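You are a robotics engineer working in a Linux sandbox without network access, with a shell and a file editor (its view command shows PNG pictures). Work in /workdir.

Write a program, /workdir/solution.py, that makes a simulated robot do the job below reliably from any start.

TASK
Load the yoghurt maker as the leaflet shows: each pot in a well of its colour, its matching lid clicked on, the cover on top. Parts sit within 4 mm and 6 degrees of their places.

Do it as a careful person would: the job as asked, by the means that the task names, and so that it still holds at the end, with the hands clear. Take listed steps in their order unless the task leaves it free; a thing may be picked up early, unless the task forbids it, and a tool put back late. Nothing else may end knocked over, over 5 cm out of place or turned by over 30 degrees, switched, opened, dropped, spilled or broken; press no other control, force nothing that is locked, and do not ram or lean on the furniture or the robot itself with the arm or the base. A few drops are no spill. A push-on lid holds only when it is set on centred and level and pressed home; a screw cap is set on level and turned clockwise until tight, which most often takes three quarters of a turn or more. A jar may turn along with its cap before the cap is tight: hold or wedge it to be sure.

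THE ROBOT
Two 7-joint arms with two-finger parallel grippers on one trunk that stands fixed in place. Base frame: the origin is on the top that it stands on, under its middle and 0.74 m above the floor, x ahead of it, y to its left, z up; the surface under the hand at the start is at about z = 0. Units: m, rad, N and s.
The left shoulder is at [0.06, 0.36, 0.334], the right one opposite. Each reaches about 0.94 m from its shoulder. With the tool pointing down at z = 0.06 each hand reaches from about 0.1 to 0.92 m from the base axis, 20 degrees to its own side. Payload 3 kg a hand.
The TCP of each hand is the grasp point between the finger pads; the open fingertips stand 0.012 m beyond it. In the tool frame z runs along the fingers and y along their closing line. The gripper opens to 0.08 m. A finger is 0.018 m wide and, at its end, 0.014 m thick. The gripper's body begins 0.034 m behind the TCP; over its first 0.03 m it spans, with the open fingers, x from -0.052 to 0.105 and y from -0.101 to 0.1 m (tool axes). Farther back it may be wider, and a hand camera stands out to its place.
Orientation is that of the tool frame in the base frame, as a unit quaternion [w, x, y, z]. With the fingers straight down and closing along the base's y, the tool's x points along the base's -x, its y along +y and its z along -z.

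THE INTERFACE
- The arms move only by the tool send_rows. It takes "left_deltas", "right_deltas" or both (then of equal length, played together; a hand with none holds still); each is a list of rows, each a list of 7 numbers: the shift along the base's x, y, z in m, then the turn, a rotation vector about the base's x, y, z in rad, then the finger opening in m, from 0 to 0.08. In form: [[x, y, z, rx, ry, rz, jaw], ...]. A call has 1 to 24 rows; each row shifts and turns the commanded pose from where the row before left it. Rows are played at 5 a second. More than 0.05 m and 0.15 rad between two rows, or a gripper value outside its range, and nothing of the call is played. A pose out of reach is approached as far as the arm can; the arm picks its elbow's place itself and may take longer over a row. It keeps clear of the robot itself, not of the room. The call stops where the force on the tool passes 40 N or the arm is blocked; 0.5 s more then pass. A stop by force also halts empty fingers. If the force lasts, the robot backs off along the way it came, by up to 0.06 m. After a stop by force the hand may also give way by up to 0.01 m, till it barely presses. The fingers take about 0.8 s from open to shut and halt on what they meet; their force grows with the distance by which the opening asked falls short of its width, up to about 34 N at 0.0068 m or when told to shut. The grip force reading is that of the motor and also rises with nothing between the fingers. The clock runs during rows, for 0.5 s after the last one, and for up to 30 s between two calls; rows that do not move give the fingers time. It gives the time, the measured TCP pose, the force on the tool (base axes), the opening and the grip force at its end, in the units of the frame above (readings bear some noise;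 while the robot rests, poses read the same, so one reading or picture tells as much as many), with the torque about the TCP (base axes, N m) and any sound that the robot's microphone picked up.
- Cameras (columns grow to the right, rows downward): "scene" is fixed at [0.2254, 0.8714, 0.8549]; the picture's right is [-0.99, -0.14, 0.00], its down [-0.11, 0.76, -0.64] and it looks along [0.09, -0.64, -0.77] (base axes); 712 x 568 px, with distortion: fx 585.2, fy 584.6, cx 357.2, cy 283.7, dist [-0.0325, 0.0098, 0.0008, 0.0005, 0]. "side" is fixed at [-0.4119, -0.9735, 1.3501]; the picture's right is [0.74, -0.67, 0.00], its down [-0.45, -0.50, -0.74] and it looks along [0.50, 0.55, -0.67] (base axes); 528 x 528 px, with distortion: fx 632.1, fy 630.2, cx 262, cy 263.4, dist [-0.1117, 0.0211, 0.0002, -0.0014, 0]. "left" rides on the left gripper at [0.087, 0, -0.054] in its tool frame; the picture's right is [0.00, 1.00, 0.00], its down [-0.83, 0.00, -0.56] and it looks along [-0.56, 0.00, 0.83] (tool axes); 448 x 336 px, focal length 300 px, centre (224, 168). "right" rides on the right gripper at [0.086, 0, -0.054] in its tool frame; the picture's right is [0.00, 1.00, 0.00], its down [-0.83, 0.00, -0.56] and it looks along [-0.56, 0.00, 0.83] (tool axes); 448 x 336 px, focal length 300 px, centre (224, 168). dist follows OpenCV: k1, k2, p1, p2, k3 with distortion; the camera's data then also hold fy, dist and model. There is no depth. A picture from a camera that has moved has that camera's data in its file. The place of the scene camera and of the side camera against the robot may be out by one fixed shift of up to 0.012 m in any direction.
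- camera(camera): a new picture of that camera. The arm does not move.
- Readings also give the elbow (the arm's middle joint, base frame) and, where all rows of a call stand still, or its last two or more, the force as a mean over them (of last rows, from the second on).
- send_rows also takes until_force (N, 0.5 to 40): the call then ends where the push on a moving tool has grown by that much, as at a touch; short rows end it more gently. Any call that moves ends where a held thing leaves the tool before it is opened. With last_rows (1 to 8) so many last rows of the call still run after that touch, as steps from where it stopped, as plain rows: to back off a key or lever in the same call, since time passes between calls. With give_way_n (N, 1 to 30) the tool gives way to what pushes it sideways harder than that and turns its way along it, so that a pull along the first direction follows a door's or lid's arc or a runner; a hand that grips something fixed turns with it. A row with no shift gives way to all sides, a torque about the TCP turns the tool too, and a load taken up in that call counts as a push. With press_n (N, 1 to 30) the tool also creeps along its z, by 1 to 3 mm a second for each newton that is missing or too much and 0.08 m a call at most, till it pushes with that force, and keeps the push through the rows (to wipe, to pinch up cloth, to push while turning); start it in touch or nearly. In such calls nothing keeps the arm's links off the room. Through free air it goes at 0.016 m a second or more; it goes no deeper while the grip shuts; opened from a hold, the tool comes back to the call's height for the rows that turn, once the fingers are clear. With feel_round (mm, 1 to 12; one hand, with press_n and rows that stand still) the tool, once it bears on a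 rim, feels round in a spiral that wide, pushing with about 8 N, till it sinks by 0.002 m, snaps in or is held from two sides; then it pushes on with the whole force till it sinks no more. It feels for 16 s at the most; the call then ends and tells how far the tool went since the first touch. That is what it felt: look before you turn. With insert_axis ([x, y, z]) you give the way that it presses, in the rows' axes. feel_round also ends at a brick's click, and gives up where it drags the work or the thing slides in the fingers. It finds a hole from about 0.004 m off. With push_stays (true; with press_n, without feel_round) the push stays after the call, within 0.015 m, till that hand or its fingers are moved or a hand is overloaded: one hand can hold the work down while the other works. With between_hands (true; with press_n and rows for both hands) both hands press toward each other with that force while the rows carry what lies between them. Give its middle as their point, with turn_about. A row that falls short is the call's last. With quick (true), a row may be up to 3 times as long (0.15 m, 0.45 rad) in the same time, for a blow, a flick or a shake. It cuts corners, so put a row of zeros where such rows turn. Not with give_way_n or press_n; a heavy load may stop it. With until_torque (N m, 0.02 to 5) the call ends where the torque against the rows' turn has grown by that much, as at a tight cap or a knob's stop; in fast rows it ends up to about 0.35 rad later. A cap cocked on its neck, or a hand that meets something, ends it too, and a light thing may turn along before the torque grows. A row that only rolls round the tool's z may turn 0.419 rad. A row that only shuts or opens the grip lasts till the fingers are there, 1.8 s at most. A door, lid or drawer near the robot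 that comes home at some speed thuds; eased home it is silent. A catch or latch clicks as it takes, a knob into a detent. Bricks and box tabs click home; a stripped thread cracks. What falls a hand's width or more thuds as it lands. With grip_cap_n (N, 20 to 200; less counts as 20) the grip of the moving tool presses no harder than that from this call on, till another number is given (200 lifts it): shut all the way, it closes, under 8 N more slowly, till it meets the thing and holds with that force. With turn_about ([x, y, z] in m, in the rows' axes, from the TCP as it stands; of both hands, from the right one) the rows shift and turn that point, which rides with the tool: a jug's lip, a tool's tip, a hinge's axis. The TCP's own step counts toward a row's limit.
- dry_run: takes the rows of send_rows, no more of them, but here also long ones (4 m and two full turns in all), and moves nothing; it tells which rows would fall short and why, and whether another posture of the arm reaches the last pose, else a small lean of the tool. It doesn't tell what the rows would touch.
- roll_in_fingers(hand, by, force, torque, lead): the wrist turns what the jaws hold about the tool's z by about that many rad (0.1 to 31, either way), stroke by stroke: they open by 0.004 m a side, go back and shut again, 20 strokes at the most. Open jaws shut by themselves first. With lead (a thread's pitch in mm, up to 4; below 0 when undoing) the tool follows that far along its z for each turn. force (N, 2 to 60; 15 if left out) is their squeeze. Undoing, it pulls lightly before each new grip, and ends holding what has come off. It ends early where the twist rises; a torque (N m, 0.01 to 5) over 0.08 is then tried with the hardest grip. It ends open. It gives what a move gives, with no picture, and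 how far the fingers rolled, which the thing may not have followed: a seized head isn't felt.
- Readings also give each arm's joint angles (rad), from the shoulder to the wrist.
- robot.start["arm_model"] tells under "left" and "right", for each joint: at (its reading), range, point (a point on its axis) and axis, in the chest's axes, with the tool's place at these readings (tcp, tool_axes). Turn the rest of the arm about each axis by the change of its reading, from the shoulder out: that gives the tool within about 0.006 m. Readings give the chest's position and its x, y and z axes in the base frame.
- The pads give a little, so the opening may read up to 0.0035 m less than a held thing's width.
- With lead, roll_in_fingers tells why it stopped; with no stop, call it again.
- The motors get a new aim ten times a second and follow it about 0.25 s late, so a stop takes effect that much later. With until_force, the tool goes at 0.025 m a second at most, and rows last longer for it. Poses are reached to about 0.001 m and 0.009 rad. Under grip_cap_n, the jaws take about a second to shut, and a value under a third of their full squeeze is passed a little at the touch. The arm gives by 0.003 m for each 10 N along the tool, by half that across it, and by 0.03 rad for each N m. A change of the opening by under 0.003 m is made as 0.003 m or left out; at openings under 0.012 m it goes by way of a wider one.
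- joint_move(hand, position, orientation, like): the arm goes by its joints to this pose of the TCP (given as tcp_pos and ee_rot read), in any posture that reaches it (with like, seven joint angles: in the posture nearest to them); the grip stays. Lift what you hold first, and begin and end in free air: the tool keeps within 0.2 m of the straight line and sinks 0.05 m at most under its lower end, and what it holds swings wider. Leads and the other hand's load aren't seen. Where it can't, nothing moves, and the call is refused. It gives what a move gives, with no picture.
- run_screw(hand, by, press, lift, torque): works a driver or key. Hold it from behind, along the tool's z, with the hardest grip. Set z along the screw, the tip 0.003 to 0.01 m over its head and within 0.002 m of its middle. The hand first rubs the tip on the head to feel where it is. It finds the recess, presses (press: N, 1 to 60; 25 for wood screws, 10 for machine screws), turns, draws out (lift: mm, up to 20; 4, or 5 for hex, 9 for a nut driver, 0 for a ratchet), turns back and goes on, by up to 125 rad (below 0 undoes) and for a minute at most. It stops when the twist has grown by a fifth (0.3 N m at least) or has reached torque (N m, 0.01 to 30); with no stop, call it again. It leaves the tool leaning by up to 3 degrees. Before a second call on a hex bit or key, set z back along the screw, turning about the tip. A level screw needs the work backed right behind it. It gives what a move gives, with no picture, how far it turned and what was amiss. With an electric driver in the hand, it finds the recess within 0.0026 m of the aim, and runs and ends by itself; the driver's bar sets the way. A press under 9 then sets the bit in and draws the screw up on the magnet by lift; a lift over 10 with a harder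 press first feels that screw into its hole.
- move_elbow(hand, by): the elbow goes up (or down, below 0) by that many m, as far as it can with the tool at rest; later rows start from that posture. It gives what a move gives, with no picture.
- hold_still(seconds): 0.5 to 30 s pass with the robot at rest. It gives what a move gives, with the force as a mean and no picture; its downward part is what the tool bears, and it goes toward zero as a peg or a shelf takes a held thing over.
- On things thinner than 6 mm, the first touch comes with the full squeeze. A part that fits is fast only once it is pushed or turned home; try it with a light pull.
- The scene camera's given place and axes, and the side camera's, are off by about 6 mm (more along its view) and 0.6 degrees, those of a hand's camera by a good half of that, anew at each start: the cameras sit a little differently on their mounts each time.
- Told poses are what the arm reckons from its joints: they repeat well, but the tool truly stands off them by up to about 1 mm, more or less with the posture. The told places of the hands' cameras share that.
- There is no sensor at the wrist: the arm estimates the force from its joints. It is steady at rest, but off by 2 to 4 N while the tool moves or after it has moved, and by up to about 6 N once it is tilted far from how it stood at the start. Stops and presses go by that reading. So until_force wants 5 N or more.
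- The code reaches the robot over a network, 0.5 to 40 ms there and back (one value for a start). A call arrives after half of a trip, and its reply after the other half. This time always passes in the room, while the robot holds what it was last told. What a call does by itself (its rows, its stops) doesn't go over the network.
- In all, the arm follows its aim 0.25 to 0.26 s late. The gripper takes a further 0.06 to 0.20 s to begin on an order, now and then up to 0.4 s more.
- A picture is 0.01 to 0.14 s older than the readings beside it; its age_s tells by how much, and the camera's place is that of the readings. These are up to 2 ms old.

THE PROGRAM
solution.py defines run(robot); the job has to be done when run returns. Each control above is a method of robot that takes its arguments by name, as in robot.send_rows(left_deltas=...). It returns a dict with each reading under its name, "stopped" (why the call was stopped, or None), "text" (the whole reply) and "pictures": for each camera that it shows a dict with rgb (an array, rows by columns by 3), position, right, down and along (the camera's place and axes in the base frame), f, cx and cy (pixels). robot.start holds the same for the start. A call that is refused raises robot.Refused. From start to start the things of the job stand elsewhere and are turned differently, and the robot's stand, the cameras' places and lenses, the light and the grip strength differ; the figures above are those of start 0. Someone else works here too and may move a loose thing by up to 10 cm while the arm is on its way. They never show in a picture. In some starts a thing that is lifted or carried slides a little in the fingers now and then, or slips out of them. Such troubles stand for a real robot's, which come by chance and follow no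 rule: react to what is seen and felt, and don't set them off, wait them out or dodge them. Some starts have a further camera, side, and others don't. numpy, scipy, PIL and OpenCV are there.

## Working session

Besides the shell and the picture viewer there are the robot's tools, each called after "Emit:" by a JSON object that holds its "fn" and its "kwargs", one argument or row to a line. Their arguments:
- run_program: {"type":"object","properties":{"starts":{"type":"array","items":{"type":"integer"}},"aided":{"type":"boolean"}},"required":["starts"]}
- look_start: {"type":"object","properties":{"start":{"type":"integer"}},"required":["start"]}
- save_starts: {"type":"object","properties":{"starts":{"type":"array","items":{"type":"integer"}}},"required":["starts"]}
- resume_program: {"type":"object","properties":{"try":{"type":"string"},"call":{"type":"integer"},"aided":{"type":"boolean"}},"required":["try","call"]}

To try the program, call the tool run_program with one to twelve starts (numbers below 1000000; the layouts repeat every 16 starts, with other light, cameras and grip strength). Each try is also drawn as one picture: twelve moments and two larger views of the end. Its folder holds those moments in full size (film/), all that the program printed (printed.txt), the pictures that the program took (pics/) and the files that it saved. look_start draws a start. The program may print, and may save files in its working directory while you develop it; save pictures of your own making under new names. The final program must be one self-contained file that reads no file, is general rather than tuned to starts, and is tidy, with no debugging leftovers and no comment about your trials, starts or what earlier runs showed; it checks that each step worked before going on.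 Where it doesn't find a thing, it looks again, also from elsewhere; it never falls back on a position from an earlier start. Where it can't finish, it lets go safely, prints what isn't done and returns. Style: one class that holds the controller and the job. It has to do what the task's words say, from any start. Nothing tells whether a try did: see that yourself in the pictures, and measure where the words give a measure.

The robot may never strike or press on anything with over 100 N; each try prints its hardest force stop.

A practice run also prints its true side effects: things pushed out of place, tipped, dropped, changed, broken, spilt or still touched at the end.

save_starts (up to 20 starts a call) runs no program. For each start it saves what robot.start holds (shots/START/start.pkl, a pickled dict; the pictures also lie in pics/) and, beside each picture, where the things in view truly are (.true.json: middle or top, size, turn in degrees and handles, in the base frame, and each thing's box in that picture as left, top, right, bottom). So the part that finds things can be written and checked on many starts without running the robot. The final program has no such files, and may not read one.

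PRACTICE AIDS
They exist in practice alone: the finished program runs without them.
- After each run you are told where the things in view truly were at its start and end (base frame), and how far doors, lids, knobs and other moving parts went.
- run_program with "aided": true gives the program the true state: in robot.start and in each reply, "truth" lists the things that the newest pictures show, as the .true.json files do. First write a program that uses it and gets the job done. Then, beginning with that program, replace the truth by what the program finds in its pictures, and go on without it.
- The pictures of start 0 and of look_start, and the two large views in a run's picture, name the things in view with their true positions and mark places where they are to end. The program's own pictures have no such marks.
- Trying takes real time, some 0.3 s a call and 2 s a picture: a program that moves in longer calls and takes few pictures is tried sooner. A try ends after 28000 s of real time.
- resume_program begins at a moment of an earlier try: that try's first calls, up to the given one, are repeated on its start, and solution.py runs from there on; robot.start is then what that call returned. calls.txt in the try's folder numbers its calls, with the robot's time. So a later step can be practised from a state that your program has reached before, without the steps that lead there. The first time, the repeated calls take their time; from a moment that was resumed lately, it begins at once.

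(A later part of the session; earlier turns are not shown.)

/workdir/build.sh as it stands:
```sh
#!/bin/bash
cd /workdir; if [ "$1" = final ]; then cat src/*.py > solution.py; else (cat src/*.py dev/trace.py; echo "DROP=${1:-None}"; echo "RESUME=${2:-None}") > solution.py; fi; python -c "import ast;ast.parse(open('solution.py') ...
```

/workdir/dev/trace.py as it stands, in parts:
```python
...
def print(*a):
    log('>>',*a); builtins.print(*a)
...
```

Emit:
{"fn": "run_program", "kwargs": {
  "starts": [100,101,102,103,104,105,106,107,108,109,110,111]
}}

```text
start 100: the program ran to its end; ended at 913 s after 621 calls; force stops 0; side effects: none; picture: runs/026_start100/film.png
truly, at the start (base frame, m): yoghurt maker middle [0.239, 0.016, 0.022], turned 180.0 degrees; strawberry pot middle [0.288, 0.188, 0.033], turned -45.0 degrees; strawberry pot middle [0.182, 0.248, 0.033], turned 20.0 degrees; mango pot middle [0.28, 0.288, 0.033], turned 3.0 degrees; mango pot middle [0.287, 0.491, 0.033], turned 136.0 degrees; plain pot middle [0.413, 0.349, 0.033], turned 12.0 degrees; plain pot middle [0.41, 0.162, 0.033], turned -73.0 degrees; clear cover middle [0.541, -0.354, 0.04], turned 124.0 degrees; red lid middle [0.261, -0.451, 0.006], turned 33.0 degrees; red lid middle [0.333, -0.18, 0.006], turned 172.0 degrees; yellow lid middle [0.193, -0.16, 0.006], turned -58.0 degrees; yellow lid middle [0.334, -0.271, 0.006], turned 147.0 degrees; blue lid middle [0.506, -0.134, 0.006], turned -129.0 degrees; blue lid middle [0.059, -0.215, 0.006], turned -76.0 degrees; leaflet middle [0.617, 0.191, 0.133], turned -81.0 degrees
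truly, at the end (base frame, m): yoghurt maker middle [0.239, 0.016, 0.022], turned 180.0 degrees; strawberry pot middle [0.316, 0.053, 0.047], turned -67.0 degrees; strawberry pot middle [0.316, -0.021, 0.047], turned -22.0 degrees; mango pot middle [0.24, -0.021, 0.047], turned 40.0 degrees; mango pot middle [0.239, 0.053, 0.047], turned 77.0 degrees; plain pot middle [0.164, 0.055, 0.047], turned -11.0 degrees; plain pot middle [0.163, -0.022, 0.047], turned -112.0 degrees; clear cover middle [0.239, 0.017, 0.076], turned 179.0 degrees; red lid middle [0.316, -0.021, 0.077], turned 3.0 degrees; red lid middle [0.316, 0.053, 0.077], turned -173.0 degrees; yellow lid middle [0.24, -0.021, 0.077], turned -51.0 degrees; yellow lid middle [0.239, 0.053, 0.077], turned 170.0 degrees; blue lid middle [0.164, 0.055, 0.077], turned -70.0 degrees; blue lid middle [0.163, -0.022, 0.077], turned 172.0 degrees
first blue pot: a move was stopped
second blue lid: a move was stopped
cover: it has shifted in the fingers
The maker is loaded.

start 101: the program ran to its end; ended at 724 s after 515 calls; force stops 0; side effects: none; picture: runs/026_start101/film.png
truly, at the start (base frame, m): yoghurt maker middle [0.242, 0.134, 0.022], turned -1.0 degrees; strawberry pot middle [0.156, 0.486, 0.033], turned -78.0 degrees; strawberry pot middle [0.311, 0.351, 0.033], turned -156.0 degrees; mango pot middle [0.379, 0.508, 0.033], turned -73.0 degrees; mango pot middle [0.209, 0.344, 0.033], turned -10.0 degrees; plain pot middle [0.271, 0.499, 0.033], turned -140.0 degrees; plain pot middle [0.456, 0.332, 0.033], turned 3.0 degrees; clear cover middle [0.58, -0.121, 0.04], turned 150.0 degrees; red lid middle [0.29, -0.356, 0.006], turned 136.0 degrees; red lid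 middle [0.158, -0.138, 0.006], turned -14.0 degrees; yellow lid middle [0.349, -0.127, 0.006], turned -89.0 degrees; yellow lid middle [0.349, -0.042, 0.006], turned 143.0 degrees; blue lid middle [0.112, -0.027, 0.006], turned -47.0 degrees; blue lid middle [0.352, -0.238, 0.006], turned 116.0 degrees; leaflet middle [0.625, 0.273, 0.133], turned -85.0 degrees
truly, at the end (base frame, m): yoghurt maker middle [0.242, 0.134, 0.022], turned -1.0 degrees; strawberry pot middle [0.167, 0.173, 0.047], turned 111.0 degrees; strawberry pot middle [0.165, 0.096, 0.047], turned -126.0 degrees; mango pot middle [0.241, 0.096, 0.047], turned -141.0 degrees; mango pot middle [0.243, 0.172, 0.047], turned 12.0 degrees; plain pot middle [0.319, 0.171, 0.047], turned 136.0 degrees; plain pot middle [0.317, 0.095, 0.047], turned 3.0 degrees; clear cover middle [0.242, 0.134, 0.076], turned 179.0 degrees; red lid middle [0.167, 0.173, 0.077], turned 113.0 degrees; red lid middle [0.165, 0.096, 0.077], turned -157.0 degrees; yellow lid middle [0.243, 0.172, 0.077], turned -67.0 degrees; yellow lid middle [0.241, 0.096, 0.077], turned 173.0 degrees; blue lid middle [0.317, 0.095, 0.077], turned -25.0 degrees; blue lid middle [0.319, 0.171, 0.077], turned 146.0 degrees
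first yellow pot: it is not where it was
The maker is loaded.

start 102: the program ran to its end; ended at 620 s after 421 calls; force stops 1, the hardest at 48 N; side effects: none; picture: runs/026_start102/film.png
truly, at the start (base frame, m): yoghurt maker middle [0.35, -0.152, 0.022], turned 83.0 degrees; strawberry pot middle [0.129, -0.185, 0.033], turned 53.0 degrees; strawberry pot middle [0.303, 0.138, 0.033], turned 141.0 degrees; mango pot middle [0.361, 0.035, 0.033], turned -173.0 degrees; mango pot middle [0.167, 0.014, 0.033], turned 119.0 degrees; plain pot middle [0.105, 0.173, 0.033], turned -90.0 degrees; plain pot middle [0.253, 0.033, 0.033], turned -6.0 degrees; clear cover middle [0.538, -0.472, 0.04], turned 104.0 degrees; red lid middle [0.342, -0.582, 0.006], turned -170.0 degrees; red lid middle [0.343, -0.409, 0.006], turned 157.0 degrees; yellow lid middle [0.1, -0.639, 0.006], turned -3.0 degrees; yellow lid middle [0.191, -0.64, 0.006], turned -80.0 degrees; blue lid middle [0.314, -0.695, 0.006], turned -174.0 degrees; blue lid middle [0.269, -0.495, 0.006], turned -12.0 degrees; leaflet middle [0.604, -0.021, 0.133], turned -89.0 degrees
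truly, at the end (base frame, m): yoghurt maker middle [0.35, -0.152, 0.022], turned 83.0 degrees; strawberry pot middle [0.304, -0.223, 0.047], turned 99.0 degrees; strawberry pot middle [0.378, -0.232, 0.047], turned 111.0 degrees; mango pot middle [0.388, -0.156, 0.047], turned 172.0 degrees; mango pot middle [0.313, -0.147, 0.047], turned 96.0 degrees; plain pot middle [0.322, -0.071, 0.047], turned 180.0 degrees; plain pot middle [0.398, -0.081, 0.047], turned -36.0 degrees; clear cover middle [0.35, -0.152, 0.076], turned 84.0 degrees; red lid middle [0.378, -0.232, 0.077], turned -110.0 degrees; red lid middle [0.304, -0.223, 0.077], turned -150.0 degrees; yellow lid middle [0.313, -0.147, 0.077], turned 124.0 degrees; yellow lid middle [0.388, -0.156, 0.077], turned 2.0 degrees; blue lid middle [0.398, -0.081, 0.077], turned -84.0 degrees; blue lid middle [0.322, -0.071, 0.077], turned -73.0 degrees
The maker is loaded.

start 103: the program ran to its end; ended at 724 s after 502 calls; force stops 0; side effects: none; picture: runs/026_start103/film.png
truly, at the start (base frame, m): yoghurt maker middle [0.33, -0.121, 0.022], turned -89.0 degrees; strawberry pot middle [0.367, 0.116, 0.033], turned 146.0 degrees; strawberry pot middle [0.169, 0.114, 0.033], turned 68.0 degrees; mango pot middle [0.342, 0.203, 0.033], turned 24.0 degrees; mango pot middle [0.282, 0.29, 0.033], turned 163.0 degrees; plain pot middle [0.369, 0.338, 0.033], turned 39.0 degrees; plain pot middle [0.125, 0.026, 0.033], turned 3.0 degrees; clear cover middle [0.581, -0.409, 0.04], turned 116.0 degrees; red lid middle [0.235, -0.406, 0.006], turned 63.0 degrees; red lid middle [0.136, -0.07, 0.006], turned 69.0 degrees; yellow lid middle [0.137, -0.181, 0.006], turned 102.0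 degrees; yellow lid middle [0.091, -0.483, 0.006], turned -65.0 degrees; blue lid middle [0.502, -0.193, 0.006], turned -161.0 degrees; blue lid middle [0.031, -0.202, 0.006], turned -6.0 degrees; leaflet middle [0.614, 0.09, 0.133], turned -79.0 degrees
truly, at the end (base frame, m): yoghurt maker middle [0.33, -0.121, 0.022], turned -89.0 degrees; strawberry pot middle [0.29, -0.047, 0.047], turned 124.0 degrees; strawberry pot middle [0.367, -0.043, 0.047], turned 61.0 degrees; mango pot middle [0.292, -0.122, 0.047], turned 8.0 degrees; mango pot middle [0.368, -0.12, 0.047], turned 110.0 degrees; plain pot middle [0.37, -0.197, 0.047], turned 19.0 degrees; plain pot middle [0.294, -0.198, 0.047], turned 10.0 degrees; clear cover middle [0.33, -0.121, 0.076], turned 92.0 degrees; red lid middle [0.367, -0.043, 0.077], turned 19.0 degrees; red lid middle [0.29, -0.047, 0.077], turned 107.0 degrees; yellow lid middle [0.292, -0.122, 0.077], turned 118.0 degrees; yellow lid middle [0.368, -0.12, 0.077], turned 15.0 degrees; blue lid middle [0.294, -0.198, 0.077], turned -176.0 degrees; blue lid middle [0.37, -0.197, 0.077], turned 54.0 degrees
second yellow lid: it is not in the fingers
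The maker is loaded.

start 104: the program ran to its end; ended at 810 s after 549 calls; force stops 0; side effects: none; picture: runs/026_start104/film.png
truly, at the start (base frame, m): yoghurt maker middle [0.352, 0.211, 0.022], turned -86.0 degrees; strawberry pot middle [0.402, 0.652, 0.033], turned 68.0 degrees; strawberry pot middle [0.241, 0.409, 0.033], turned 127.0 degrees; mango pot middle [0.303, 0.587, 0.033], turned -118.0 degrees; mango pot middle [0.195, 0.653, 0.033], turned 64.0 degrees; plain pot middle [0.397, 0.439, 0.033], turned -82.0 degrees; plain pot middle [0.182, 0.556, 0.033], turned -52.0 degrees; clear cover middle [0.481, -0.131, 0.04], turned -57.0 degrees; red lid middle [0.252, -0.18, 0.006], turned -145.0 degrees; red lid middle [0.556, 0.125, 0.006], turned -38.0 degrees; yellow lid middle [0.136, 0.142, 0.006], turned -138.0 degrees; yellow lid middle [0.19, -0.285, 0.006], turned -7.0 degrees; blue lid middle [0.137, 0.017, 0.006], turned 99.0 degrees; blue lid middle [0.267, -0.089, 0.006], turned -176.0 degrees; leaflet middle [0.584, 0.428, 0.133], turned -85.0 degrees
truly, at the end (base frame, m): yoghurt maker middle [0.352, 0.211, 0.022], turned -86.0 degrees; strawberry pot middle [0.31, 0.286, 0.047], turned 8.0 degrees; strawberry pot middle [0.386, 0.29, 0.047], turned -166.0 degrees; mango pot middle [0.391, 0.213, 0.047], turned 142.0 degrees; mango pot middle [0.315, 0.209, 0.047], turned -48.0 degrees; plain pot middle [0.32, 0.134, 0.047], turned -134.0 degrees; plain pot middle [0.396, 0.137, 0.047], turned -149.0 degrees; clear cover middle [0.352, 0.212, 0.076], turned 94.0 degrees; red lid middle [0.386, 0.29, 0.077], turned -107.0 degrees; red lid middle [0.31, 0.286, 0.077], turned -23.0 degrees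; yellow lid middle [0.315, 0.209, 0.077], turned -153.0 degrees; yellow lid middle [0.391, 0.213, 0.077], turned 150.0 degrees; blue lid middle [0.32, 0.134, 0.077], turned 68.0 degrees; blue lid middle [0.396, 0.137, 0.077], turned -158.0 degrees
first yellow pot: a move was stopped
The maker is loaded.

start 105: the program ran to its end; ended at 802 s after 546 calls; force stops 0; side effects: none; picture: runs/026_start105/film.png
truly, at the start (base frame, m): yoghurt maker middle [0.32, 0.0, 0.022], turned -90.0 degrees; strawberry pot middle [0.195, 0.24, 0.033], turned -102.0 degrees; strawberry pot middle [0.135, -0.009, 0.033], turned 102.0 degrees; mango pot middle [0.325, 0.23, 0.033], turned -127.0 degrees; mango pot middle [0.427, 0.195, 0.033], turned -119.0 degrees; plain pot middle [0.127, 0.153, 0.033], turned -24.0 degrees; plain pot middle [0.257, 0.333, 0.033], turned -57.0 degrees; clear cover middle [0.566, -0.376, 0.04], turned -156.0 degrees; red lid middle [0.159, -0.279, 0.006], turned 3.0 degrees; red lid middle [0.351, -0.208, 0.006], turned -115.0 degrees; yellow lid middle [0.114, -0.108, 0.006], turned -62.0 degrees; yellow lid middle [0.241, -0.21, 0.006], turned -104.0 degrees; blue lid middle [0.269, -0.519, 0.006], turned 54.0 degrees; blue lid middle [0.353, -0.357, 0.006], turned -151.0 degrees; leaflet middle [0.591, 0.213, 0.133], turned -95.0 degrees
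truly, at the end (base frame, m): yoghurt maker middle [0.32, 0.0, 0.022], turned -90.0 degrees; strawberry pot middle [0.357, 0.075, 0.047], turned -177.0 degrees; strawberry pot middle [0.282, 0.076, 0.047], turned 103.0 degrees; mango pot middle [0.357, -0.001, 0.047], turned -149.0 degrees; mango pot middle [0.282, 0.001, 0.047], turned -142.0 degrees; plain pot middle [0.282, -0.076, 0.047], turned -61.0 degrees; plain pot middle [0.357, -0.077, 0.047], turned -42.0 degrees; clear cover middle [0.32, 0.0, 0.076], turned -90.0 degrees; red lid middle [0.357, 0.075, 0.077], turned -50.0 degrees; red lid middle [0.282, 0.076, 0.077], turned -115.0 degrees; yellow lid middle [0.357, -0.001, 0.077], turned -10.0 degrees; yellow lid middle [0.282, 0.001, 0.077], turned -96.0 degrees; blue lid middle [0.357, -0.077, 0.077], turned 159.0 degrees; blue lid middle [0.282, -0.076, 0.077], turned -144.0 degrees
first yellow pot: it is not where it was
second blue pot: a move was stopped
The maker is loaded.

start 106: the program ran to its end; ended at 745 s after 511 calls; force stops 0; side effects: none; picture: runs/026_start106/film.png
truly, at the start (base frame, m): yoghurt maker middle [0.23, -0.014, 0.022], turned 171.0 degrees; strawberry pot middle [0.289, 0.232, 0.033], turned 43.0 degrees; strawberry pot middle [0.185, 0.309, 0.033], turned 77.0 degrees; mango pot middle [0.406, 0.447, 0.033], turned -53.0 degrees; mango pot middle [0.168, 0.22, 0.033], turned 74.0 degrees; plain pot middle [0.396, 0.255, 0.033], turned -101.0 degrees; plain pot middle [0.31, 0.34, 0.033], turned -107.0 degrees; clear cover middle [0.615, -0.297, 0.04], turned 112.0 degrees; red lid middle [0.187, -0.421, 0.006], turned -81.0 degrees; red lid middle [0.358, -0.22, 0.006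], turned -71.0 degrees; yellow lid middle [0.261, -0.275, 0.006], turned 140.0 degrees; yellow lid middle [0.402, -0.331, 0.006], turned -177.0 degrees; blue lid middle [0.395, -0.448, 0.006], turned -144.0 degrees; blue lid middle [0.113, -0.177, 0.006], turned -17.0 degrees; leaflet middle [0.58, 0.206, 0.133], turned -88.0 degrees
truly, at the end (base frame, m): yoghurt maker middle [0.23, -0.014, 0.022], turned 171.0 degrees; strawberry pot middle [0.312, 0.011, 0.047], turned 6.0 degrees; strawberry pot middle [0.3, -0.064, 0.047], turned 100.0 degrees; mango pot middle [0.236, 0.022, 0.047], turned -136.0 degrees; mango pot middle [0.224, -0.052, 0.047], turned 73.0 degrees; plain pot middle [0.162, 0.036, 0.047], turned -123.0 degrees; plain pot middle [0.149, -0.039, 0.047], turned -84.0 degrees; clear cover middle [0.23, -0.015, 0.076], turned 171.0 degrees; red lid middle [0.3, -0.064, 0.077], turned -163.0 degrees; red lid middle [0.312, 0.011, 0.077], turned -63.0 degrees; yellow lid middle [0.224, -0.052, 0.077], turned 178.0 degrees; yellow lid middle [0.236, 0.022, 0.077], turned -177.0 degrees; blue lid middle [0.162, 0.036, 0.077], turned -69.0 degrees; blue lid middle [0.149, -0.039, 0.077], turned -3.0 degrees
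second red pot: it is not where it was
cover: it does not go all the way down
The maker is loaded.

start 107: the program ran to its end; ended at 688 s after 469 calls; force stops 0; side effects: none; picture: runs/026_start107/film.png
truly, at the start (base frame, m): yoghurt maker middle [0.359, -0.008, 0.022], turned -90.0 degrees; strawberry pot middle [0.263, 0.464, 0.033], turned -74.0 degrees; strawberry pot middle [0.4, 0.198, 0.033], turned -31.0 degrees; mango pot middle [0.337, 0.309, 0.033], turned 93.0 degrees; mango pot middle [0.12, 0.024, 0.033], turned 114.0 degrees; plain pot middle [0.103, 0.237, 0.033], turned 62.0 degrees; plain pot middle [0.429, 0.393, 0.033], turned 154.0 degrees; clear cover middle [0.577, -0.314, 0.04], turned -116.0 degrees; red lid middle [0.266, -0.222, 0.006], turned 71.0 degrees; red lid middle [0.159, -0.187, 0.006], turned 8.0 degrees; yellow lid middle [0.196, -0.084, 0.006], turned 52.0 degrees; yellow lid middle [0.223, -0.325, 0.006], turned 41.0 degrees; blue lid middle [0.275, -0.434, 0.006], turned 6.0 degrees; blue lid middle [0.38, -0.271, 0.006], turned -28.0 degrees; leaflet middle [0.614, 0.11, 0.133], turned -79.0 degrees
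truly, at the end (base frame, m): yoghurt maker middle [0.359, -0.008, 0.022], turned -90.0 degrees; strawberry pot middle [0.398, 0.067, 0.047], turned -82.0 degrees; strawberry pot middle [0.32, 0.067, 0.047], turned -45.0 degrees; mango pot middle [0.398, -0.009, 0.047], turned 63.0 degrees; mango pot middle [0.322, -0.008, 0.047], turned 108.0 degrees; plain pot middle [0.398, -0.084, 0.047], turned 174.0 degrees; plain pot middle [0.322, -0.085, 0.047], turned 72.0 degrees; clear cover middle [0.359, -0.008, 0.076], turned -89.0 degrees; red lid middle [0.32, 0.067, 0.077], turned 93.0 degrees; red lid middle [0.398, 0.067, 0.077], turned 45.0 degrees; yellow lid middle [0.322, -0.008, 0.077], turned 22.0 degrees; yellow lid middle [0.398, -0.009, 0.077], turned 123.0 degrees; blue lid middle [0.398, -0.084, 0.077], turned -17.0 degrees; blue lid middle [0.322, -0.085, 0.077], turned -21.0 degrees
The maker is loaded.

start 108: the program ran to its end; ended at 752 s after 525 calls; force stops 0; side effects: none; picture: runs/026_start108/film.png
truly, at the start (base frame, m): yoghurt maker middle [0.342, 0.195, 0.022], turned 92.0 degrees; strawberry pot middle [0.366, 0.554, 0.033], turned -151.0 degrees; strawberry pot middle [0.171, 0.462, 0.033], turned -12.0 degrees; mango pot middle [0.141, 0.253, 0.033], turned -55.0 degrees; mango pot middle [0.299, 0.413, 0.033], turned 126.0 degrees; plain pot middle [0.099, 0.557, 0.033], turned 111.0 degrees; plain pot middle [0.432, 0.411, 0.033], turned -115.0 degrees; clear cover middle [0.599, -0.114, 0.04], turned 173.0 degrees; red lid middle [0.065, -0.121, 0.006], turned -88.0 degrees; red lid middle [0.142, 0.15, 0.006], turned 32.0 degrees; yellow lid middle [0.138, 0.049, 0.006], turned -3.0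 degrees; yellow lid middle [0.383, -0.228, 0.006], turned 173.0 degrees; blue lid middle [0.192, -0.155, 0.006], turned 126.0 degrees; blue lid middle [0.323, -0.028, 0.006], turned -144.0 degrees; leaflet middle [0.611, 0.264, 0.133], turned -92.0 degrees
truly, at the end (base frame, m): yoghurt maker middle [0.342, 0.195, 0.022], turned 91.0 degrees; strawberry pot middle [0.382, 0.12, 0.047], turned 156.0 degrees; strawberry pot middle [0.306, 0.119, 0.047], turned 19.0 degrees; mango pot middle [0.304, 0.195, 0.047], turned -2.0 degrees; mango pot middle [0.381, 0.196, 0.047], turned 73.0 degrees; plain pot middle [0.303, 0.269, 0.047], turned 73.0 degrees; plain pot middle [0.378, 0.273, 0.047], turned -166.0 degrees; clear cover middle [0.341, 0.196, 0.076], turned -89.0 degrees; red lid middle [0.382, 0.12, 0.077], turned -18.0 degrees; red lid middle [0.306, 0.119, 0.077], turned 17.0 degrees; yellow lid middle [0.304, 0.195, 0.077], turned -33.0 degrees; yellow lid middle [0.381, 0.196, 0.077], turned 180.0 degrees; blue lid middle [0.303, 0.269, 0.077], turned -122.0 degrees; blue lid middle [0.378, 0.273, 0.077], turned -136.0 degrees
The maker is loaded.

start 109: the program ran to its end; ended at 614 s after 423 calls; force stops 0; side effects: none; picture: runs/026_start109/film.png
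truly, at the start (base frame, m): yoghurt maker middle [0.315, -0.088, 0.022], turned -89.0 degrees; strawberry pot middle [0.147, 0.191, 0.033], turned -165.0 degrees; strawberry pot middle [0.461, 0.12, 0.033], turned 4.0 degrees; mango pot middle [0.253, 0.208, 0.033], turned 75.0 degrees; mango pot middle [0.133, 0.012, 0.033], turned 55.0 degrees; plain pot middle [0.206, 0.104, 0.033], turned 118.0 degrees; plain pot middle [0.26, 0.345, 0.033], turned 145.0 degrees; clear cover middle [0.566, -0.357, 0.04], turned 119.0 degrees; red lid middle [0.222, -0.363, 0.006], turned 58.0 degrees; red lid middle [0.285, -0.581, 0.006], turned 120.0 degrees; yellow lid middle [0.151, -0.147, 0.006], turned -95.0 degrees; yellow lid middle [0.378, -0.49, 0.006], turned -67.0 degrees; blue lid middle [0.152, -0.248, 0.006], turned -61.0 degrees; blue lid middle [0.373, -0.295, 0.006], turned -171.0 degrees; leaflet middle [0.615, 0.095, 0.133], turned -92.0 degrees
truly, at the end (base frame, m): yoghurt maker middle [0.315, -0.088, 0.022], turned -89.0 degrees; strawberry pot middle [0.351, -0.012, 0.047], turned 142.0 degrees; strawberry pot middle [0.276, -0.014, 0.047], turned -17.0 degrees; mango pot middle [0.353, -0.088, 0.047], turned 45.0 degrees; mango pot middle [0.278, -0.089, 0.047], turned 62.0 degrees; plain pot middle [0.279, -0.166, 0.047], turned 104.0 degrees; plain pot middle [0.355, -0.164, 0.047], turned 85.0 degrees; clear cover middle [0.314, -0.087, 0.076], turned -89.0 degrees; red lid middle [0.351, -0.012, 0.077], turned 88.0 degrees; red lid middle [0.276, -0.014, 0.077], turned -135.0 degrees; yellow lid middle [0.353, -0.088, 0.077], turned -73.0 degrees; yellow lid middle [0.278, -0.088, 0.078], turned 7.0 degrees; blue lid middle [0.355,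 -0.164, 0.077], turned -8.0 degrees; blue lid middle [0.279, -0.166, 0.077], turned 180.0 degrees
The maker is loaded.

start 110: the program ran to its end; ended at 648 s after 443 calls; force stops 0; side effects: none; picture: runs/026_start110/film.png
truly, at the start (base frame, m): yoghurt maker middle [0.36, 0.174, 0.022], turned -92.0 degrees; strawberry pot middle [0.08, 0.535, 0.033], turned 129.0 degrees; strawberry pot middle [0.188, 0.609, 0.033], turned -98.0 degrees; mango pot middle [0.337, 0.465, 0.033], turned -164.0 degrees; mango pot middle [0.322, 0.571, 0.033], turned 5.0 degrees; plain pot middle [0.245, 0.69, 0.033], turned -127.0 degrees; plain pot middle [0.439, 0.514, 0.033], turned 12.0 degrees; clear cover middle [0.524, -0.158, 0.04], turned -73.0 degrees; red lid middle [0.245, -0.178, 0.006], turned 23.0 degrees; red lid middle [0.285, -0.008, 0.006], turned -13.0 degrees; yellow lid middle [0.072, 0.151, 0.006], turned -126.0 degrees; yellow lid middle [0.204, 0.192, 0.006], turned 21.0 degrees; blue lid middle [0.091, -0.189, 0.006], turned 133.0 degrees; blue lid middle [0.167, 0.012, 0.006], turned -139.0 degrees; leaflet middle [0.611, 0.324, 0.133], turned -98.0 degrees
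truly, at the end (base frame, m): yoghurt maker middle [0.36, 0.174, 0.022], turned -92.0 degrees; strawberry pot middle [0.401, 0.249, 0.047], turned -52.0 degrees; strawberry pot middle [0.325, 0.252, 0.047], turned 150.0 degrees; mango pot middle [0.399, 0.174, 0.047], turned 113.0 degrees; mango pot middle [0.323, 0.176, 0.047], turned -77.0 degrees; plain pot middle [0.397, 0.097, 0.047], turned 128.0 degrees; plain pot middle [0.32, 0.1, 0.047], turned -70.0 degrees; clear cover middle [0.36, 0.175, 0.076], turned -92.0 degrees; red lid middle [0.401, 0.249, 0.077], turned 68.0 degrees; red lid middle [0.325, 0.252, 0.077], turned -13.0 degrees; yellow lid middle [0.399, 0.174, 0.077], turned -179.0 degrees; yellow lid middle [0.323, 0.176, 0.077], turned 6.0 degrees; blue lid middle [0.397, 0.097, 0.077], turned -152.0 degrees; blue lid middle [0.32, 0.1, 0.077], turned -170.0 degrees
The maker is loaded.

start 111: the program ran to its end; ended at 839 s after 573 calls; force stops 0; side effects: none; picture: runs/026_start111/film.png
truly, at the start (base frame, m): yoghurt maker middle [0.35, 0.026, 0.022], turned -86.0 degrees; strawberry pot middle [0.182, 0.15, 0.033], turned 140.0 degrees; strawberry pot middle [0.339, 0.272, 0.033], turned -5.0 degrees; mango pot middle [0.237, 0.348, 0.033], turned 91.0 degrees; mango pot middle [0.389, 0.367, 0.033], turned -74.0 degrees; plain pot middle [0.178, 0.407, 0.033], turned 180.0 degrees; plain pot middle [0.421, 0.265, 0.033], turned 60.0 degrees; clear cover middle [0.59, -0.292, 0.04], turned -48.0 degrees; red lid middle [0.239, -0.422, 0.006], turned -166.0 degrees; red lid middle [0.136, 0.032, 0.006], turned -125.0 degrees; yellow lid middle [0.106, -0.073, 0.006], turned 64.0 degrees; yellow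 lid middle [0.347, -0.511, 0.006], turned -51.0 degrees; blue lid middle [0.032, -0.17, 0.006], turned 169.0 degrees; blue lid middle [0.336, -0.242, 0.006], turned 71.0 degrees; leaflet middle [0.582, 0.219, 0.133], turned -91.0 degrees
truly, at the end (base frame, m): yoghurt maker middle [0.35, 0.026, 0.022], turned -86.0 degrees; strawberry pot middle [0.383, 0.105, 0.047], turned 140.0 degrees; strawberry pot middle [0.307, 0.1, 0.047], turned 3.0 degrees; mango pot middle [0.388, 0.028, 0.047], turned 135.0 degrees; mango pot middle [0.312, 0.024, 0.047], turned -103.0 degrees; plain pot middle [0.393, -0.047, 0.047], turned -151.0 degrees; plain pot middle [0.317, -0.053, 0.047], turned 30.0 degrees; clear cover middle [0.35, 0.026, 0.076], turned 94.0 degrees; red lid middle [0.383, 0.105, 0.077], turned -92.0 degrees; red lid middle [0.307, 0.1, 0.077], turned -162.0 degrees; yellow lid middle [0.388, 0.028, 0.077], turned 167.0 degrees; yellow lid middle [0.312, 0.024, 0.077], turned 47.0 degrees; blue lid middle [0.393, -0.047, 0.077], turned -133.0 degrees; blue lid middle [0.317, -0.053, 0.077], turned 81.0 degrees
second yellow lid: a move was stopped
first blue lid: a move was stopped
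cover: it does not go all the way down
The maker is loaded.
```

```bash
cd /workdir && cmp solution.py dev/final_v1.py && ls runs/026_start102 runs/026_start102/film | head -40; head -5 runs/026_start102/calls.txt; grep -n -i -E "stop|force" runs/026_start102/calls.txt | head
```

```text
runs/026_start102:
calls.txt
film
film.png
pics
printed.txt
solution.py

runs/026_start102/film:
00_0s.png
01_23s.png
02_60s.png
03_93s.png
04_123s.png
05_155s.png
06_200s.png
07_252s.png
08_313s.png
09_410s.png
10_509s.png
11_620s.png
1 2.2 s send_rows
2 3.9 s send_rows
3 5.6 s joint_move
4 8.1 s joint_move
5 9.8 s joint_move
```

View /workdir/runs/026_start102/film.png

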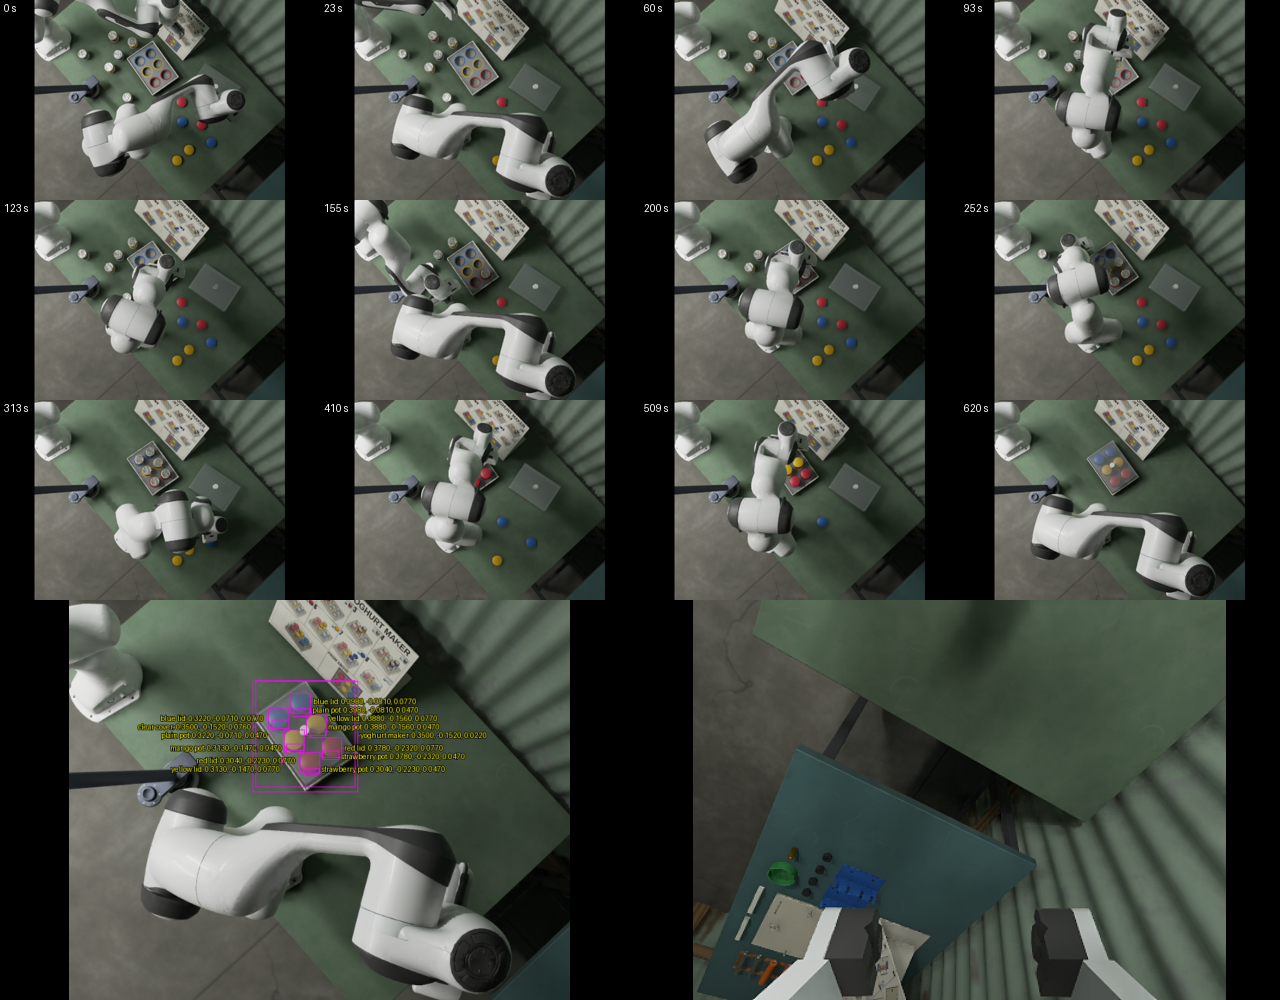

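```bash
cd /workdir && ./build.sh
```

```text
(no output)
```

Emit:
{"fn": "run_program", "kwargs": {
  "starts": [102],
  "aided": true
}}

```text
start 102: the program ran to its end; ended at 654 s after 449 calls; force stops 0; side effects: none; picture: runs/027_start102/film.png
truly, at the start (base frame, m): yoghurt maker middle [0.35, -0.152, 0.022], turned 83.0 degrees; strawberry pot middle [0.129, -0.185, 0.033], turned 53.0 degrees; strawberry pot middle [0.303, 0.138, 0.033], turned 141.0 degrees; mango pot middle [0.361, 0.035, 0.033], turned -173.0 degrees; mango pot middle [0.167, 0.014, 0.033], turned 119.0 degrees; plain pot middle [0.105, 0.173, 0.033], turned -90.0 degrees; plain pot middle [0.253, 0.033, 0.033], turned -6.0 degrees; clear cover middle [0.538, -0.472, 0.04], turned 104.0 degrees; red lid middle [0.342, -0.582, 0.006], turned -170.0 degrees; red lid middle [0.343, -0.409, 0.006], turned 157.0 degrees; yellow lid middle [0.1, -0.639, 0.006], turned -3.0 degrees; yellow lid middle [0.191, -0.64, 0.006], turned -80.0 degrees; blue lid middle [0.314, -0.695, 0.006], turned -174.0 degrees; blue lid middle [0.269, -0.495, 0.006], turned -12.0 degrees; leaflet middle [0.604, -0.021, 0.133], turned -89.0 degrees
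truly, at the end (base frame, m): yoghurt maker middle [0.35, -0.152, 0.022], turned 83.0 degrees; strawberry pot middle [0.304, -0.223, 0.047], turned 98.0 degrees; strawberry pot middle [0.38, -0.231, 0.047], turned 101.0 degrees; mango pot middle [0.388, -0.156, 0.047], turned 173.0 degrees; mango pot middle [0.313, -0.147, 0.047], turned 89.0 degrees; plain pot middle [0.322, -0.072, 0.047], turned -14.0 degrees; plain pot middle [0.398, -0.081, 0.047], turned -36.0 degrees; clear cover middle [0.35, -0.153, 0.076], turned 83.0 degrees; red lid middle [0.38, -0.231, 0.077], turned -110.0 degrees; red lid middle [0.304, -0.223, 0.077], turned -165.0 degrees; yellow lid middle [0.313, -0.147, 0.077], turned 117.0 degrees; yellow lid middle [0.388, -0.156, 0.077], turned 25.0 degrees; blue lid middle [0.398, -0.081, 0.077], turned -78.0 degrees; blue lid middle [0.322, -0.072, 0.077], turned -42.0 degrees
first red pot: it is not where it was
The maker is loaded.
cpu 36
```

```bash
cd /workdir && ./build.sh final && cmp solution.py dev/final_v1.py; r=$(ls runs | tail -1); echo $r; grep -n "stopped" runs/$r/log.txt | grep -v "changed by as much" | cut -c1-260
```

```text
027_start102
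```

```bash
cd /workdir && cat > solution.py <<'E'
def run(robot):
    print("\n".join(l[:300] for l in robot.start["text"].split("\n") if "stop" in l or "time" in l or "heard" in l or "tcp" in l or "wrist_force" in l))
E
awk 'NR>1{d=$2-p} {p=$2; printf "%s%s ", ($4=="camera"?"\n"$1"@"$2" cam:":""), ($4=="camera"?"":($4=="joint_move"?"j":($4=="dry_run"?"d":sprintf("%.1f",d))))}' runs/026_start102/calls.txt | tail -42 | cut -c1-150
```

```text
66@93.8 cam: j j 0.7 
70@98.2 cam: 7.3 j j d 0.7 
76@109.8 cam: 1.3 3.1 1.7 d 1.3 5.1 0.7 
84@123.7 cam: 1.1 3.3 1.8 0.9 1.3 0.7 
91@132.9 cam: 1.3 j j j j j d 0.8 
100@146.0 cam: 1.2 3.3 2.3 d 1.3 4.9 0.7 
108@160.4 cam: 1.1 1.2 3.3 1.9 1.0 1.3 0.7 
116@170.9 cam: 1.3 j j j j j j d 0.7 
126@187.3 cam: 1.2 3.3 1.7 d 1.3 4.9 0.8 
134@201.0 cam: 1.2 1.1 1.1 3.3 1.9 1.0 1.4 0.8 
143@212.8 cam: 1.2 j j d 0.7 
149@218.7 cam: 1.2 3.4 1.9 d 1.3 5.0 0.7 
157@232.7 cam: 1.2 3.3 1.7 0.9 1.3 0.8 
164@241.9 cam: 1.3 j d 0.7 
169@245.1 cam: 1.2 3.3 1.9 d 1.3 4.9 0.7 
177@259.1 cam: 1.1 3.4 2.1 1.0 1.3 0.7 
184@268.7 cam: 1.4 j j d 0.7 
190@274.0 cam: 1.2 3.4 1.9 d 1.4 5.1 0.7 
198@288.2 cam: 1.2 3.4 1.9 0.9 1.3 0.7 
205@297.7 cam: 1.4 j j j j d 0.7 
213@307.1 cam: 1.2 5.1 1.7 d 1.3 5.3 0.7 
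221@323.0 cam: 1.2 1.1 2.3 1.9 0.9 1.3 0.7 
229@332.5 cam: 1.4 d 1.3 2.1 2.1 1.2 0.9 2.1 j j d 0.8 
242@347.3 cam: 1.2 4.3 1.8 d 1.3 4.9 0.8 
250@362.0 cam: 1.2 2.1 1.8 0.9 1.7 0.7 
257@370.4 cam: 1.4 d 3.8 2.2 2.1 1.1 0.9 2.4 j j j d 0.7 
271@391.5 cam: 1.2 4.4 1.7 d 1.3 5.4 4.1 0.7 
280@410.7 cam: 1.3 2.1 1.9 0.9 1.3 0.7 
287@419.0 cam: 1.4 d 1.5 2.0 2.1 1.1 1.0 2.0 j j j j d 1.5 
302@439.9 cam: 1.2 4.3 1.7 d 1.3 5.3 4.2 0.7 
311@459.1 cam: 1.2 2.1 1.5 1.0 1.5 0.7 
318@467.1 cam: 1.6 d 1.5 2.1 1.0 1.1 1.8 j j d 1.4 
330@481.7 cam: 1.2 4.3 1.5 d 1.4 5.3 4.3 0.7 
339@500.9 cam: 1.2 2.3 1.8 0.9 1.5 0.8 
346@509.4 cam: 1.2 d 1.3 1.1 2.0 2.1 1.2 0.9 2.0 j j d 1.4 
360@526.3 cam: 1.2 4.1 1.8 d 1.3 5.0 2.8 1.7 0.9 1.4 1.3 j j d 0.8 
376@552.0 cam: 1.2 4.3 1.5 d 1.3 5.3 0.7 
384@566.9 cam: 1.2 2.3 1.7 0.9 1.6 0.7 
391@575.3 cam: 1.2 d 1.4 1.9 2.1 1.1 1.0 1.3 j d 0.7 
403@588.0 cam: 1.2 4.3 1.2 d 1.4 5.3 0.7 0.7 
412@603.5 cam: 1.2 4.9 1.9 0.9 1.3 0.7 
419@614.5 cam: j j 
```

Emit:
{"fn": "resume_program", "kwargs": {
  "try": "026_start102",
  "call": 421
}}

```text
start 102: the program ran to its end; ended at 620 s after 0 calls; force stops 1, the hardest at 48 N; side effects: none; picture: runs/028_start102/film.png
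truly, at the start (base frame, m): yoghurt maker middle [0.35, -0.152, 0.022], turned 83.0 degrees; strawberry pot middle [0.129, -0.185, 0.033], turned 53.0 degrees; strawberry pot middle [0.303, 0.138, 0.033], turned 141.0 degrees; mango pot middle [0.361, 0.035, 0.033], turned -173.0 degrees; mango pot middle [0.167, 0.014, 0.033], turned 119.0 degrees; plain pot middle [0.105, 0.173, 0.033], turned -90.0 degrees; plain pot middle [0.253, 0.033, 0.033], turned -6.0 degrees; clear cover middle [0.538, -0.472, 0.04], turned 104.0 degrees; red lid middle [0.342, -0.582, 0.006], turned -170.0 degrees; red lid middle [0.343, -0.409, 0.006], turned 157.0 degrees; yellow lid middle [0.1, -0.639, 0.006], turned -3.0 degrees; yellow lid middle [0.191, -0.64, 0.006], turned -80.0 degrees; blue lid middle [0.314, -0.695, 0.006], turned -174.0 degrees; blue lid middle [0.269, -0.495, 0.006], turned -12.0 degrees; leaflet middle [0.604, -0.021, 0.133], turned -89.0 degrees
truly, at the end (base frame, m): yoghurt maker middle [0.35, -0.152, 0.022], turned 83.0 degrees; strawberry pot middle [0.304, -0.223, 0.047], turned 99.0 degrees; strawberry pot middle [0.378, -0.232, 0.047], turned 111.0 degrees; mango pot middle [0.388, -0.156, 0.047], turned 172.0 degrees; mango pot middle [0.313, -0.147, 0.047], turned 96.0 degrees; plain pot middle [0.322, -0.071, 0.047], turned 180.0 degrees; plain pot middle [0.398, -0.081, 0.047], turned -36.0 degrees; clear cover middle [0.35, -0.152, 0.076], turned 84.0 degrees; red lid middle [0.378, -0.232, 0.077], turned -110.0 degrees; red lid middle [0.304, -0.223, 0.077], turned -150.0 degrees; yellow lid middle [0.313, -0.147, 0.077], turned 124.0 degrees; yellow lid middle [0.388, -0.156, 0.077], turned 2.0 degrees; blue lid middle [0.398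, -0.081, 0.077], turned -84.0 degrees; blue lid middle [0.322, -0.071, 0.077], turned -73.0 degrees
time: 619.7
left_tcp_pos: [0.23, 0.625, 0.6538]
left_wrist_force: [-1.2, -1.1, 1.3]
right_tcp_pos: [0.2304, -0.6241, 0.6542]
right_wrist_force: [-1.3, -0.2, 1.5]
stops so far: 1, the hardest at 48 N
```

Emit:
{"fn": "resume_program", "kwargs": {
  "try": "026_start102",
  "call": 323
}}

```text
start 102: the program ran to its end; ended at 473 s after 0 calls; force stops 1, the hardest at 48 N; side effects: ym lid is still touched; picture: runs/029_start102/film.png
truly, at the start (base frame, m): yoghurt maker middle [0.35, -0.152, 0.022], turned 83.0 degrees; strawberry pot middle [0.129, -0.185, 0.033], turned 53.0 degrees; strawberry pot middle [0.303, 0.138, 0.033], turned 141.0 degrees; mango pot middle [0.361, 0.035, 0.033], turned -173.0 degrees; mango pot middle [0.167, 0.014, 0.033], turned 119.0 degrees; plain pot middle [0.105, 0.173, 0.033], turned -90.0 degrees; plain pot middle [0.253, 0.033, 0.033], turned -6.0 degrees; clear cover middle [0.538, -0.472, 0.04], turned 104.0 degrees; red lid middle [0.342, -0.582, 0.006], turned -170.0 degrees; red lid middle [0.343, -0.409, 0.006], turned 157.0 degrees; yellow lid middle [0.1, -0.639, 0.006], turned -3.0 degrees; yellow lid middle [0.191, -0.64, 0.006], turned -80.0 degrees; blue lid middle [0.314, -0.695, 0.006], turned -174.0 degrees; blue lid middle [0.269, -0.495, 0.006], turned -12.0 degrees; leaflet middle [0.604, -0.021, 0.133], turned -89.0 degrees
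truly, at the end (base frame, m): yoghurt maker middle [0.35, -0.152, 0.022], turned 83.0 degrees; strawberry pot middle [0.304, -0.223, 0.047], turned 99.0 degrees; strawberry pot middle [0.378, -0.232, 0.047], turned 111.0 degrees; mango pot middle [0.388, -0.156, 0.047], turned 172.0 degrees; mango pot middle [0.314, -0.147, 0.047], turned 96.0 degrees; plain pot middle [0.322, -0.072, 0.047], turned 180.0 degrees; plain pot middle [0.397, -0.08, 0.047], turned -36.0 degrees; clear cover middle [0.538, -0.472, 0.04], turned 104.0 degrees; red lid middle [0.378, -0.232, 0.077], turned -110.0 degrees; red lid middle [0.304, -0.223, 0.077], turned -150.0 degrees; yellow lid middle [0.314, -0.147, 0.077], turned 124.0 degrees; yellow lid middle [0.388, -0.156, 0.077], turned 2.0 degrees; blue lid middle [0.314, -0.695, 0.006], turned -174.0 degrees; blue lid middle [0.269, -0.495, 0.006], turned -12.0 degrees; leaflet middle [0.604, -0.021, 0.133], turned -89.0 degrees
time: 473.4
left_tcp_pos: [0.2298, 0.6253, 0.6539]
left_wrist_force: [-0.9, 0.5, 2.1]
right_tcp_pos: [0.3131, -0.1462, 0.0955]
right_wrist_force: [-0.5, -0.2, 1.0]
heard: snap
stops so far: 1, the hardest at 48 N
stopped in row 3 (right hand): the force on the tool passed its limit at 48 N (the readings are from after the stop); the commanded pose is now the measured one
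```

```bash
cd /workdir && ./build.sh final && cmp solution.py dev/final_v1.py; sed -n 318,326p runs/026_start102/calls.txt; cat runs/02[47]*/log.txt runs/01[34]*/log.txt | grep -B2 -A1 "heard: snap" | grep -v '^--' | sed 's/q\[[^]]*\]//' | cut -c1-200 | tail -12
```

```text
318 467.1 s camera
319 468.7 s send_rows
320 468.8 s dry_run
321 470.3 s send_rows
322 472.4 s send_rows
323 473.4 s send_rows
324 474.5 s send_rows
325 476.3 s send_rows
326 478.7 s joint_move
   590.7 send_ l [0.2414, 0.1721, 0.1071] w0.0143 F[-0.4, 0.8, -0.1]  
   592.8 send_ l [0.2418, 0.1719, 0.0966] w0.0143 F[-1.7, -0.1, 0.3]  stopped in row 8 (left hand): the force on the tool changed by as much as was asked; the commanded pose now li
   595.0 send_ l [0.2419, 0.1719, 0.0951] w0.0143 F[-5.9, 1.0, 19.5]  heard: snap
   596.1 send_ l [0.2415, 0.1715, 0.1235] w0.0143 F[1.2, 1.3, -1.0]  
   630.0 send_ l [0.3165, 0.0938, 0.1071] w0.0139 F[-1.0, 1.1, 1.4]  
   632.3 send_ l [0.316, 0.0933, 0.0966] w0.0139 F[-0.3, 1.6, 0.7]  stopped in row 9 (left hand): the force on the tool changed by as much as was asked; the commanded pose now li
   634.4 send_ l [0.3164, 0.0933, 0.0953] w0.0139 F[-4.2, 4.0, 18.5]  heard: snap
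   635.6 send_ l [0.3158, 0.0939, 0.1236] w0.0139 F[-0.4, 1.8, -1.1]  
   669.8 send_ l [0.3172, 0.1707, 0.107] w0.0136 F[-0.4, 3.0, 0.5]  
   671.9 send_ l [0.3178, 0.1711, 0.0965] w0.0136 F[0.8, 0.1, 1.4]  stopped in row 8 (left hand): the force on the tool changed by as much as was asked; the commanded pose now li
   674.0 send_ l [0.3186, 0.1705, 0.0952] w0.0136 F[-3.3, 0.1, 18.1]  heard: snap
   675.1 send_ l [0.3177, 0.1713, 0.1235] w0.0136 F[0.8, 0.6, -0.1]  
```

```bash
cd /workdir && cat > solution.py <<'E'
def run(robot):
    print("\n".join(l[:300] for l in robot.start["text"].split("\n") if "stop" in l or "heard" in l or l.startswith("right")))
E
```

```text
(no output)
```

Emit:
{"fn": "resume_program", "kwargs": {
  "try": "026_start102",
  "call": 322
}}

```text
start 102: the program ran to its end; ended at 472 s after 0 calls; force stops 0; side effects: ym lid is still touched; picture: runs/030_start102/film.png
truly, at the start (base frame, m): yoghurt maker middle [0.35, -0.152, 0.022], turned 83.0 degrees; strawberry pot middle [0.129, -0.185, 0.033], turned 53.0 degrees; strawberry pot middle [0.303, 0.138, 0.033], turned 141.0 degrees; mango pot middle [0.361, 0.035, 0.033], turned -173.0 degrees; mango pot middle [0.167, 0.014, 0.033], turned 119.0 degrees; plain pot middle [0.105, 0.173, 0.033], turned -90.0 degrees; plain pot middle [0.253, 0.033, 0.033], turned -6.0 degrees; clear cover middle [0.538, -0.472, 0.04], turned 104.0 degrees; red lid middle [0.342, -0.582, 0.006], turned -170.0 degrees; red lid middle [0.343, -0.409, 0.006], turned 157.0 degrees; yellow lid middle [0.1, -0.639, 0.006], turned -3.0 degrees; yellow lid middle [0.191, -0.64, 0.006], turned -80.0 degrees; blue lid middle [0.314, -0.695, 0.006], turned -174.0 degrees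; blue lid middle [0.269, -0.495, 0.006], turned -12.0 degrees; leaflet middle [0.604, -0.021, 0.133], turned -89.0 degrees
truly, at the end (base frame, m): yoghurt maker middle [0.35, -0.152, 0.022], turned 83.0 degrees; strawberry pot middle [0.304, -0.223, 0.047], turned 99.0 degrees; strawberry pot middle [0.378, -0.232, 0.047], turned 111.0 degrees; mango pot middle [0.388, -0.156, 0.047], turned 172.0 degrees; mango pot middle [0.313, -0.147, 0.047], turned 96.0 degrees; plain pot middle [0.322, -0.072, 0.047], turned 180.0 degrees; plain pot middle [0.397, -0.08, 0.047], turned -36.0 degrees; clear cover middle [0.538, -0.472, 0.04], turned 104.0 degrees; red lid middle [0.378, -0.232, 0.077], turned -110.0 degrees; red lid middle [0.304, -0.223, 0.077], turned -150.0 degrees; yellow lid middle [0.313, -0.147, 0.078], turned 124.0 degrees; yellow lid middle [0.388, -0.156, 0.077], turned 2.0 degrees; blue lid middle [0.314, -0.695, 0.006], turned -174.0 degrees; blue lid middle [0.269, -0.495, 0.006], turned -12.0 degrees; leaflet middle [0.604, -0.021, 0.133], turned -89.0 degrees
right_tcp_pos: [0.312, -0.1468, 0.0967]
right_ee_rot: [0.001, -0.384, 0.924, 0.002]
right_wrist_force: [0.2, -0.9, 1.1]
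right_moment: [0.09, -0.09, -0.01]
right_gripper_width: 0.014
right_finger_force: 0.1
right_joint angles: [-0.389, -0.122, 1.213, 2.925, 0.438, 0.281, -0.387]
right_elbow: [0.08, -0.2851, 0.651]
right joints allow a turn about the tool's z of: [2.967, -3.491]
stopped in row 8 (right hand): the force on the tool changed by as much as was asked; the commanded pose now lies on the row's line, as far along as the tool got
```

```bash
cd /workdir && ./build.sh final && cmp solution.py dev/final_v1.py; cat runs/02[47]*/log.txt runs/01[234]*/log.txt | grep -B1 "heard: snap" | grep -v '^--' | grep -E "w0.01[34]" | paste - - | python -c "
import sys,re,numpy as np
R=[]
for l in sys.stdin:
    m=re.findall(r'([\d.]+) send_ . \[[^,]*, [^,]*, ([-\d.]+)\] w[\d.]+ F\[[^,]*, [^,]*, ([-\d.]+)\]',l)
    if len(m)==2: R.append([float(x) for a in m for x in a])
R=np.array(R); print(len(R)); 
for n,v in(('z before',R[:,1]),('F before',R[:,2]),('sink mm',(R[:,1]-R[:,4])*1e3),('F after',R[:,5]),('dur',R[:,3]-R[:,0])): print(n,np.percentile(v,[0,5,50,95,100]).round(4))
"
```

```text
144
z before [0.0957 0.096  0.0966 0.0971 0.1077]
F before [-1.    0.    1.55 20.3  21.7 ]
sink mm [ 0.7  0.9  1.4  1.7 11.2]
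F after [ 2.    16.915 20.    30.485 31.4  ]
dur [2.  2.1 2.1 2.2 2.2]
```

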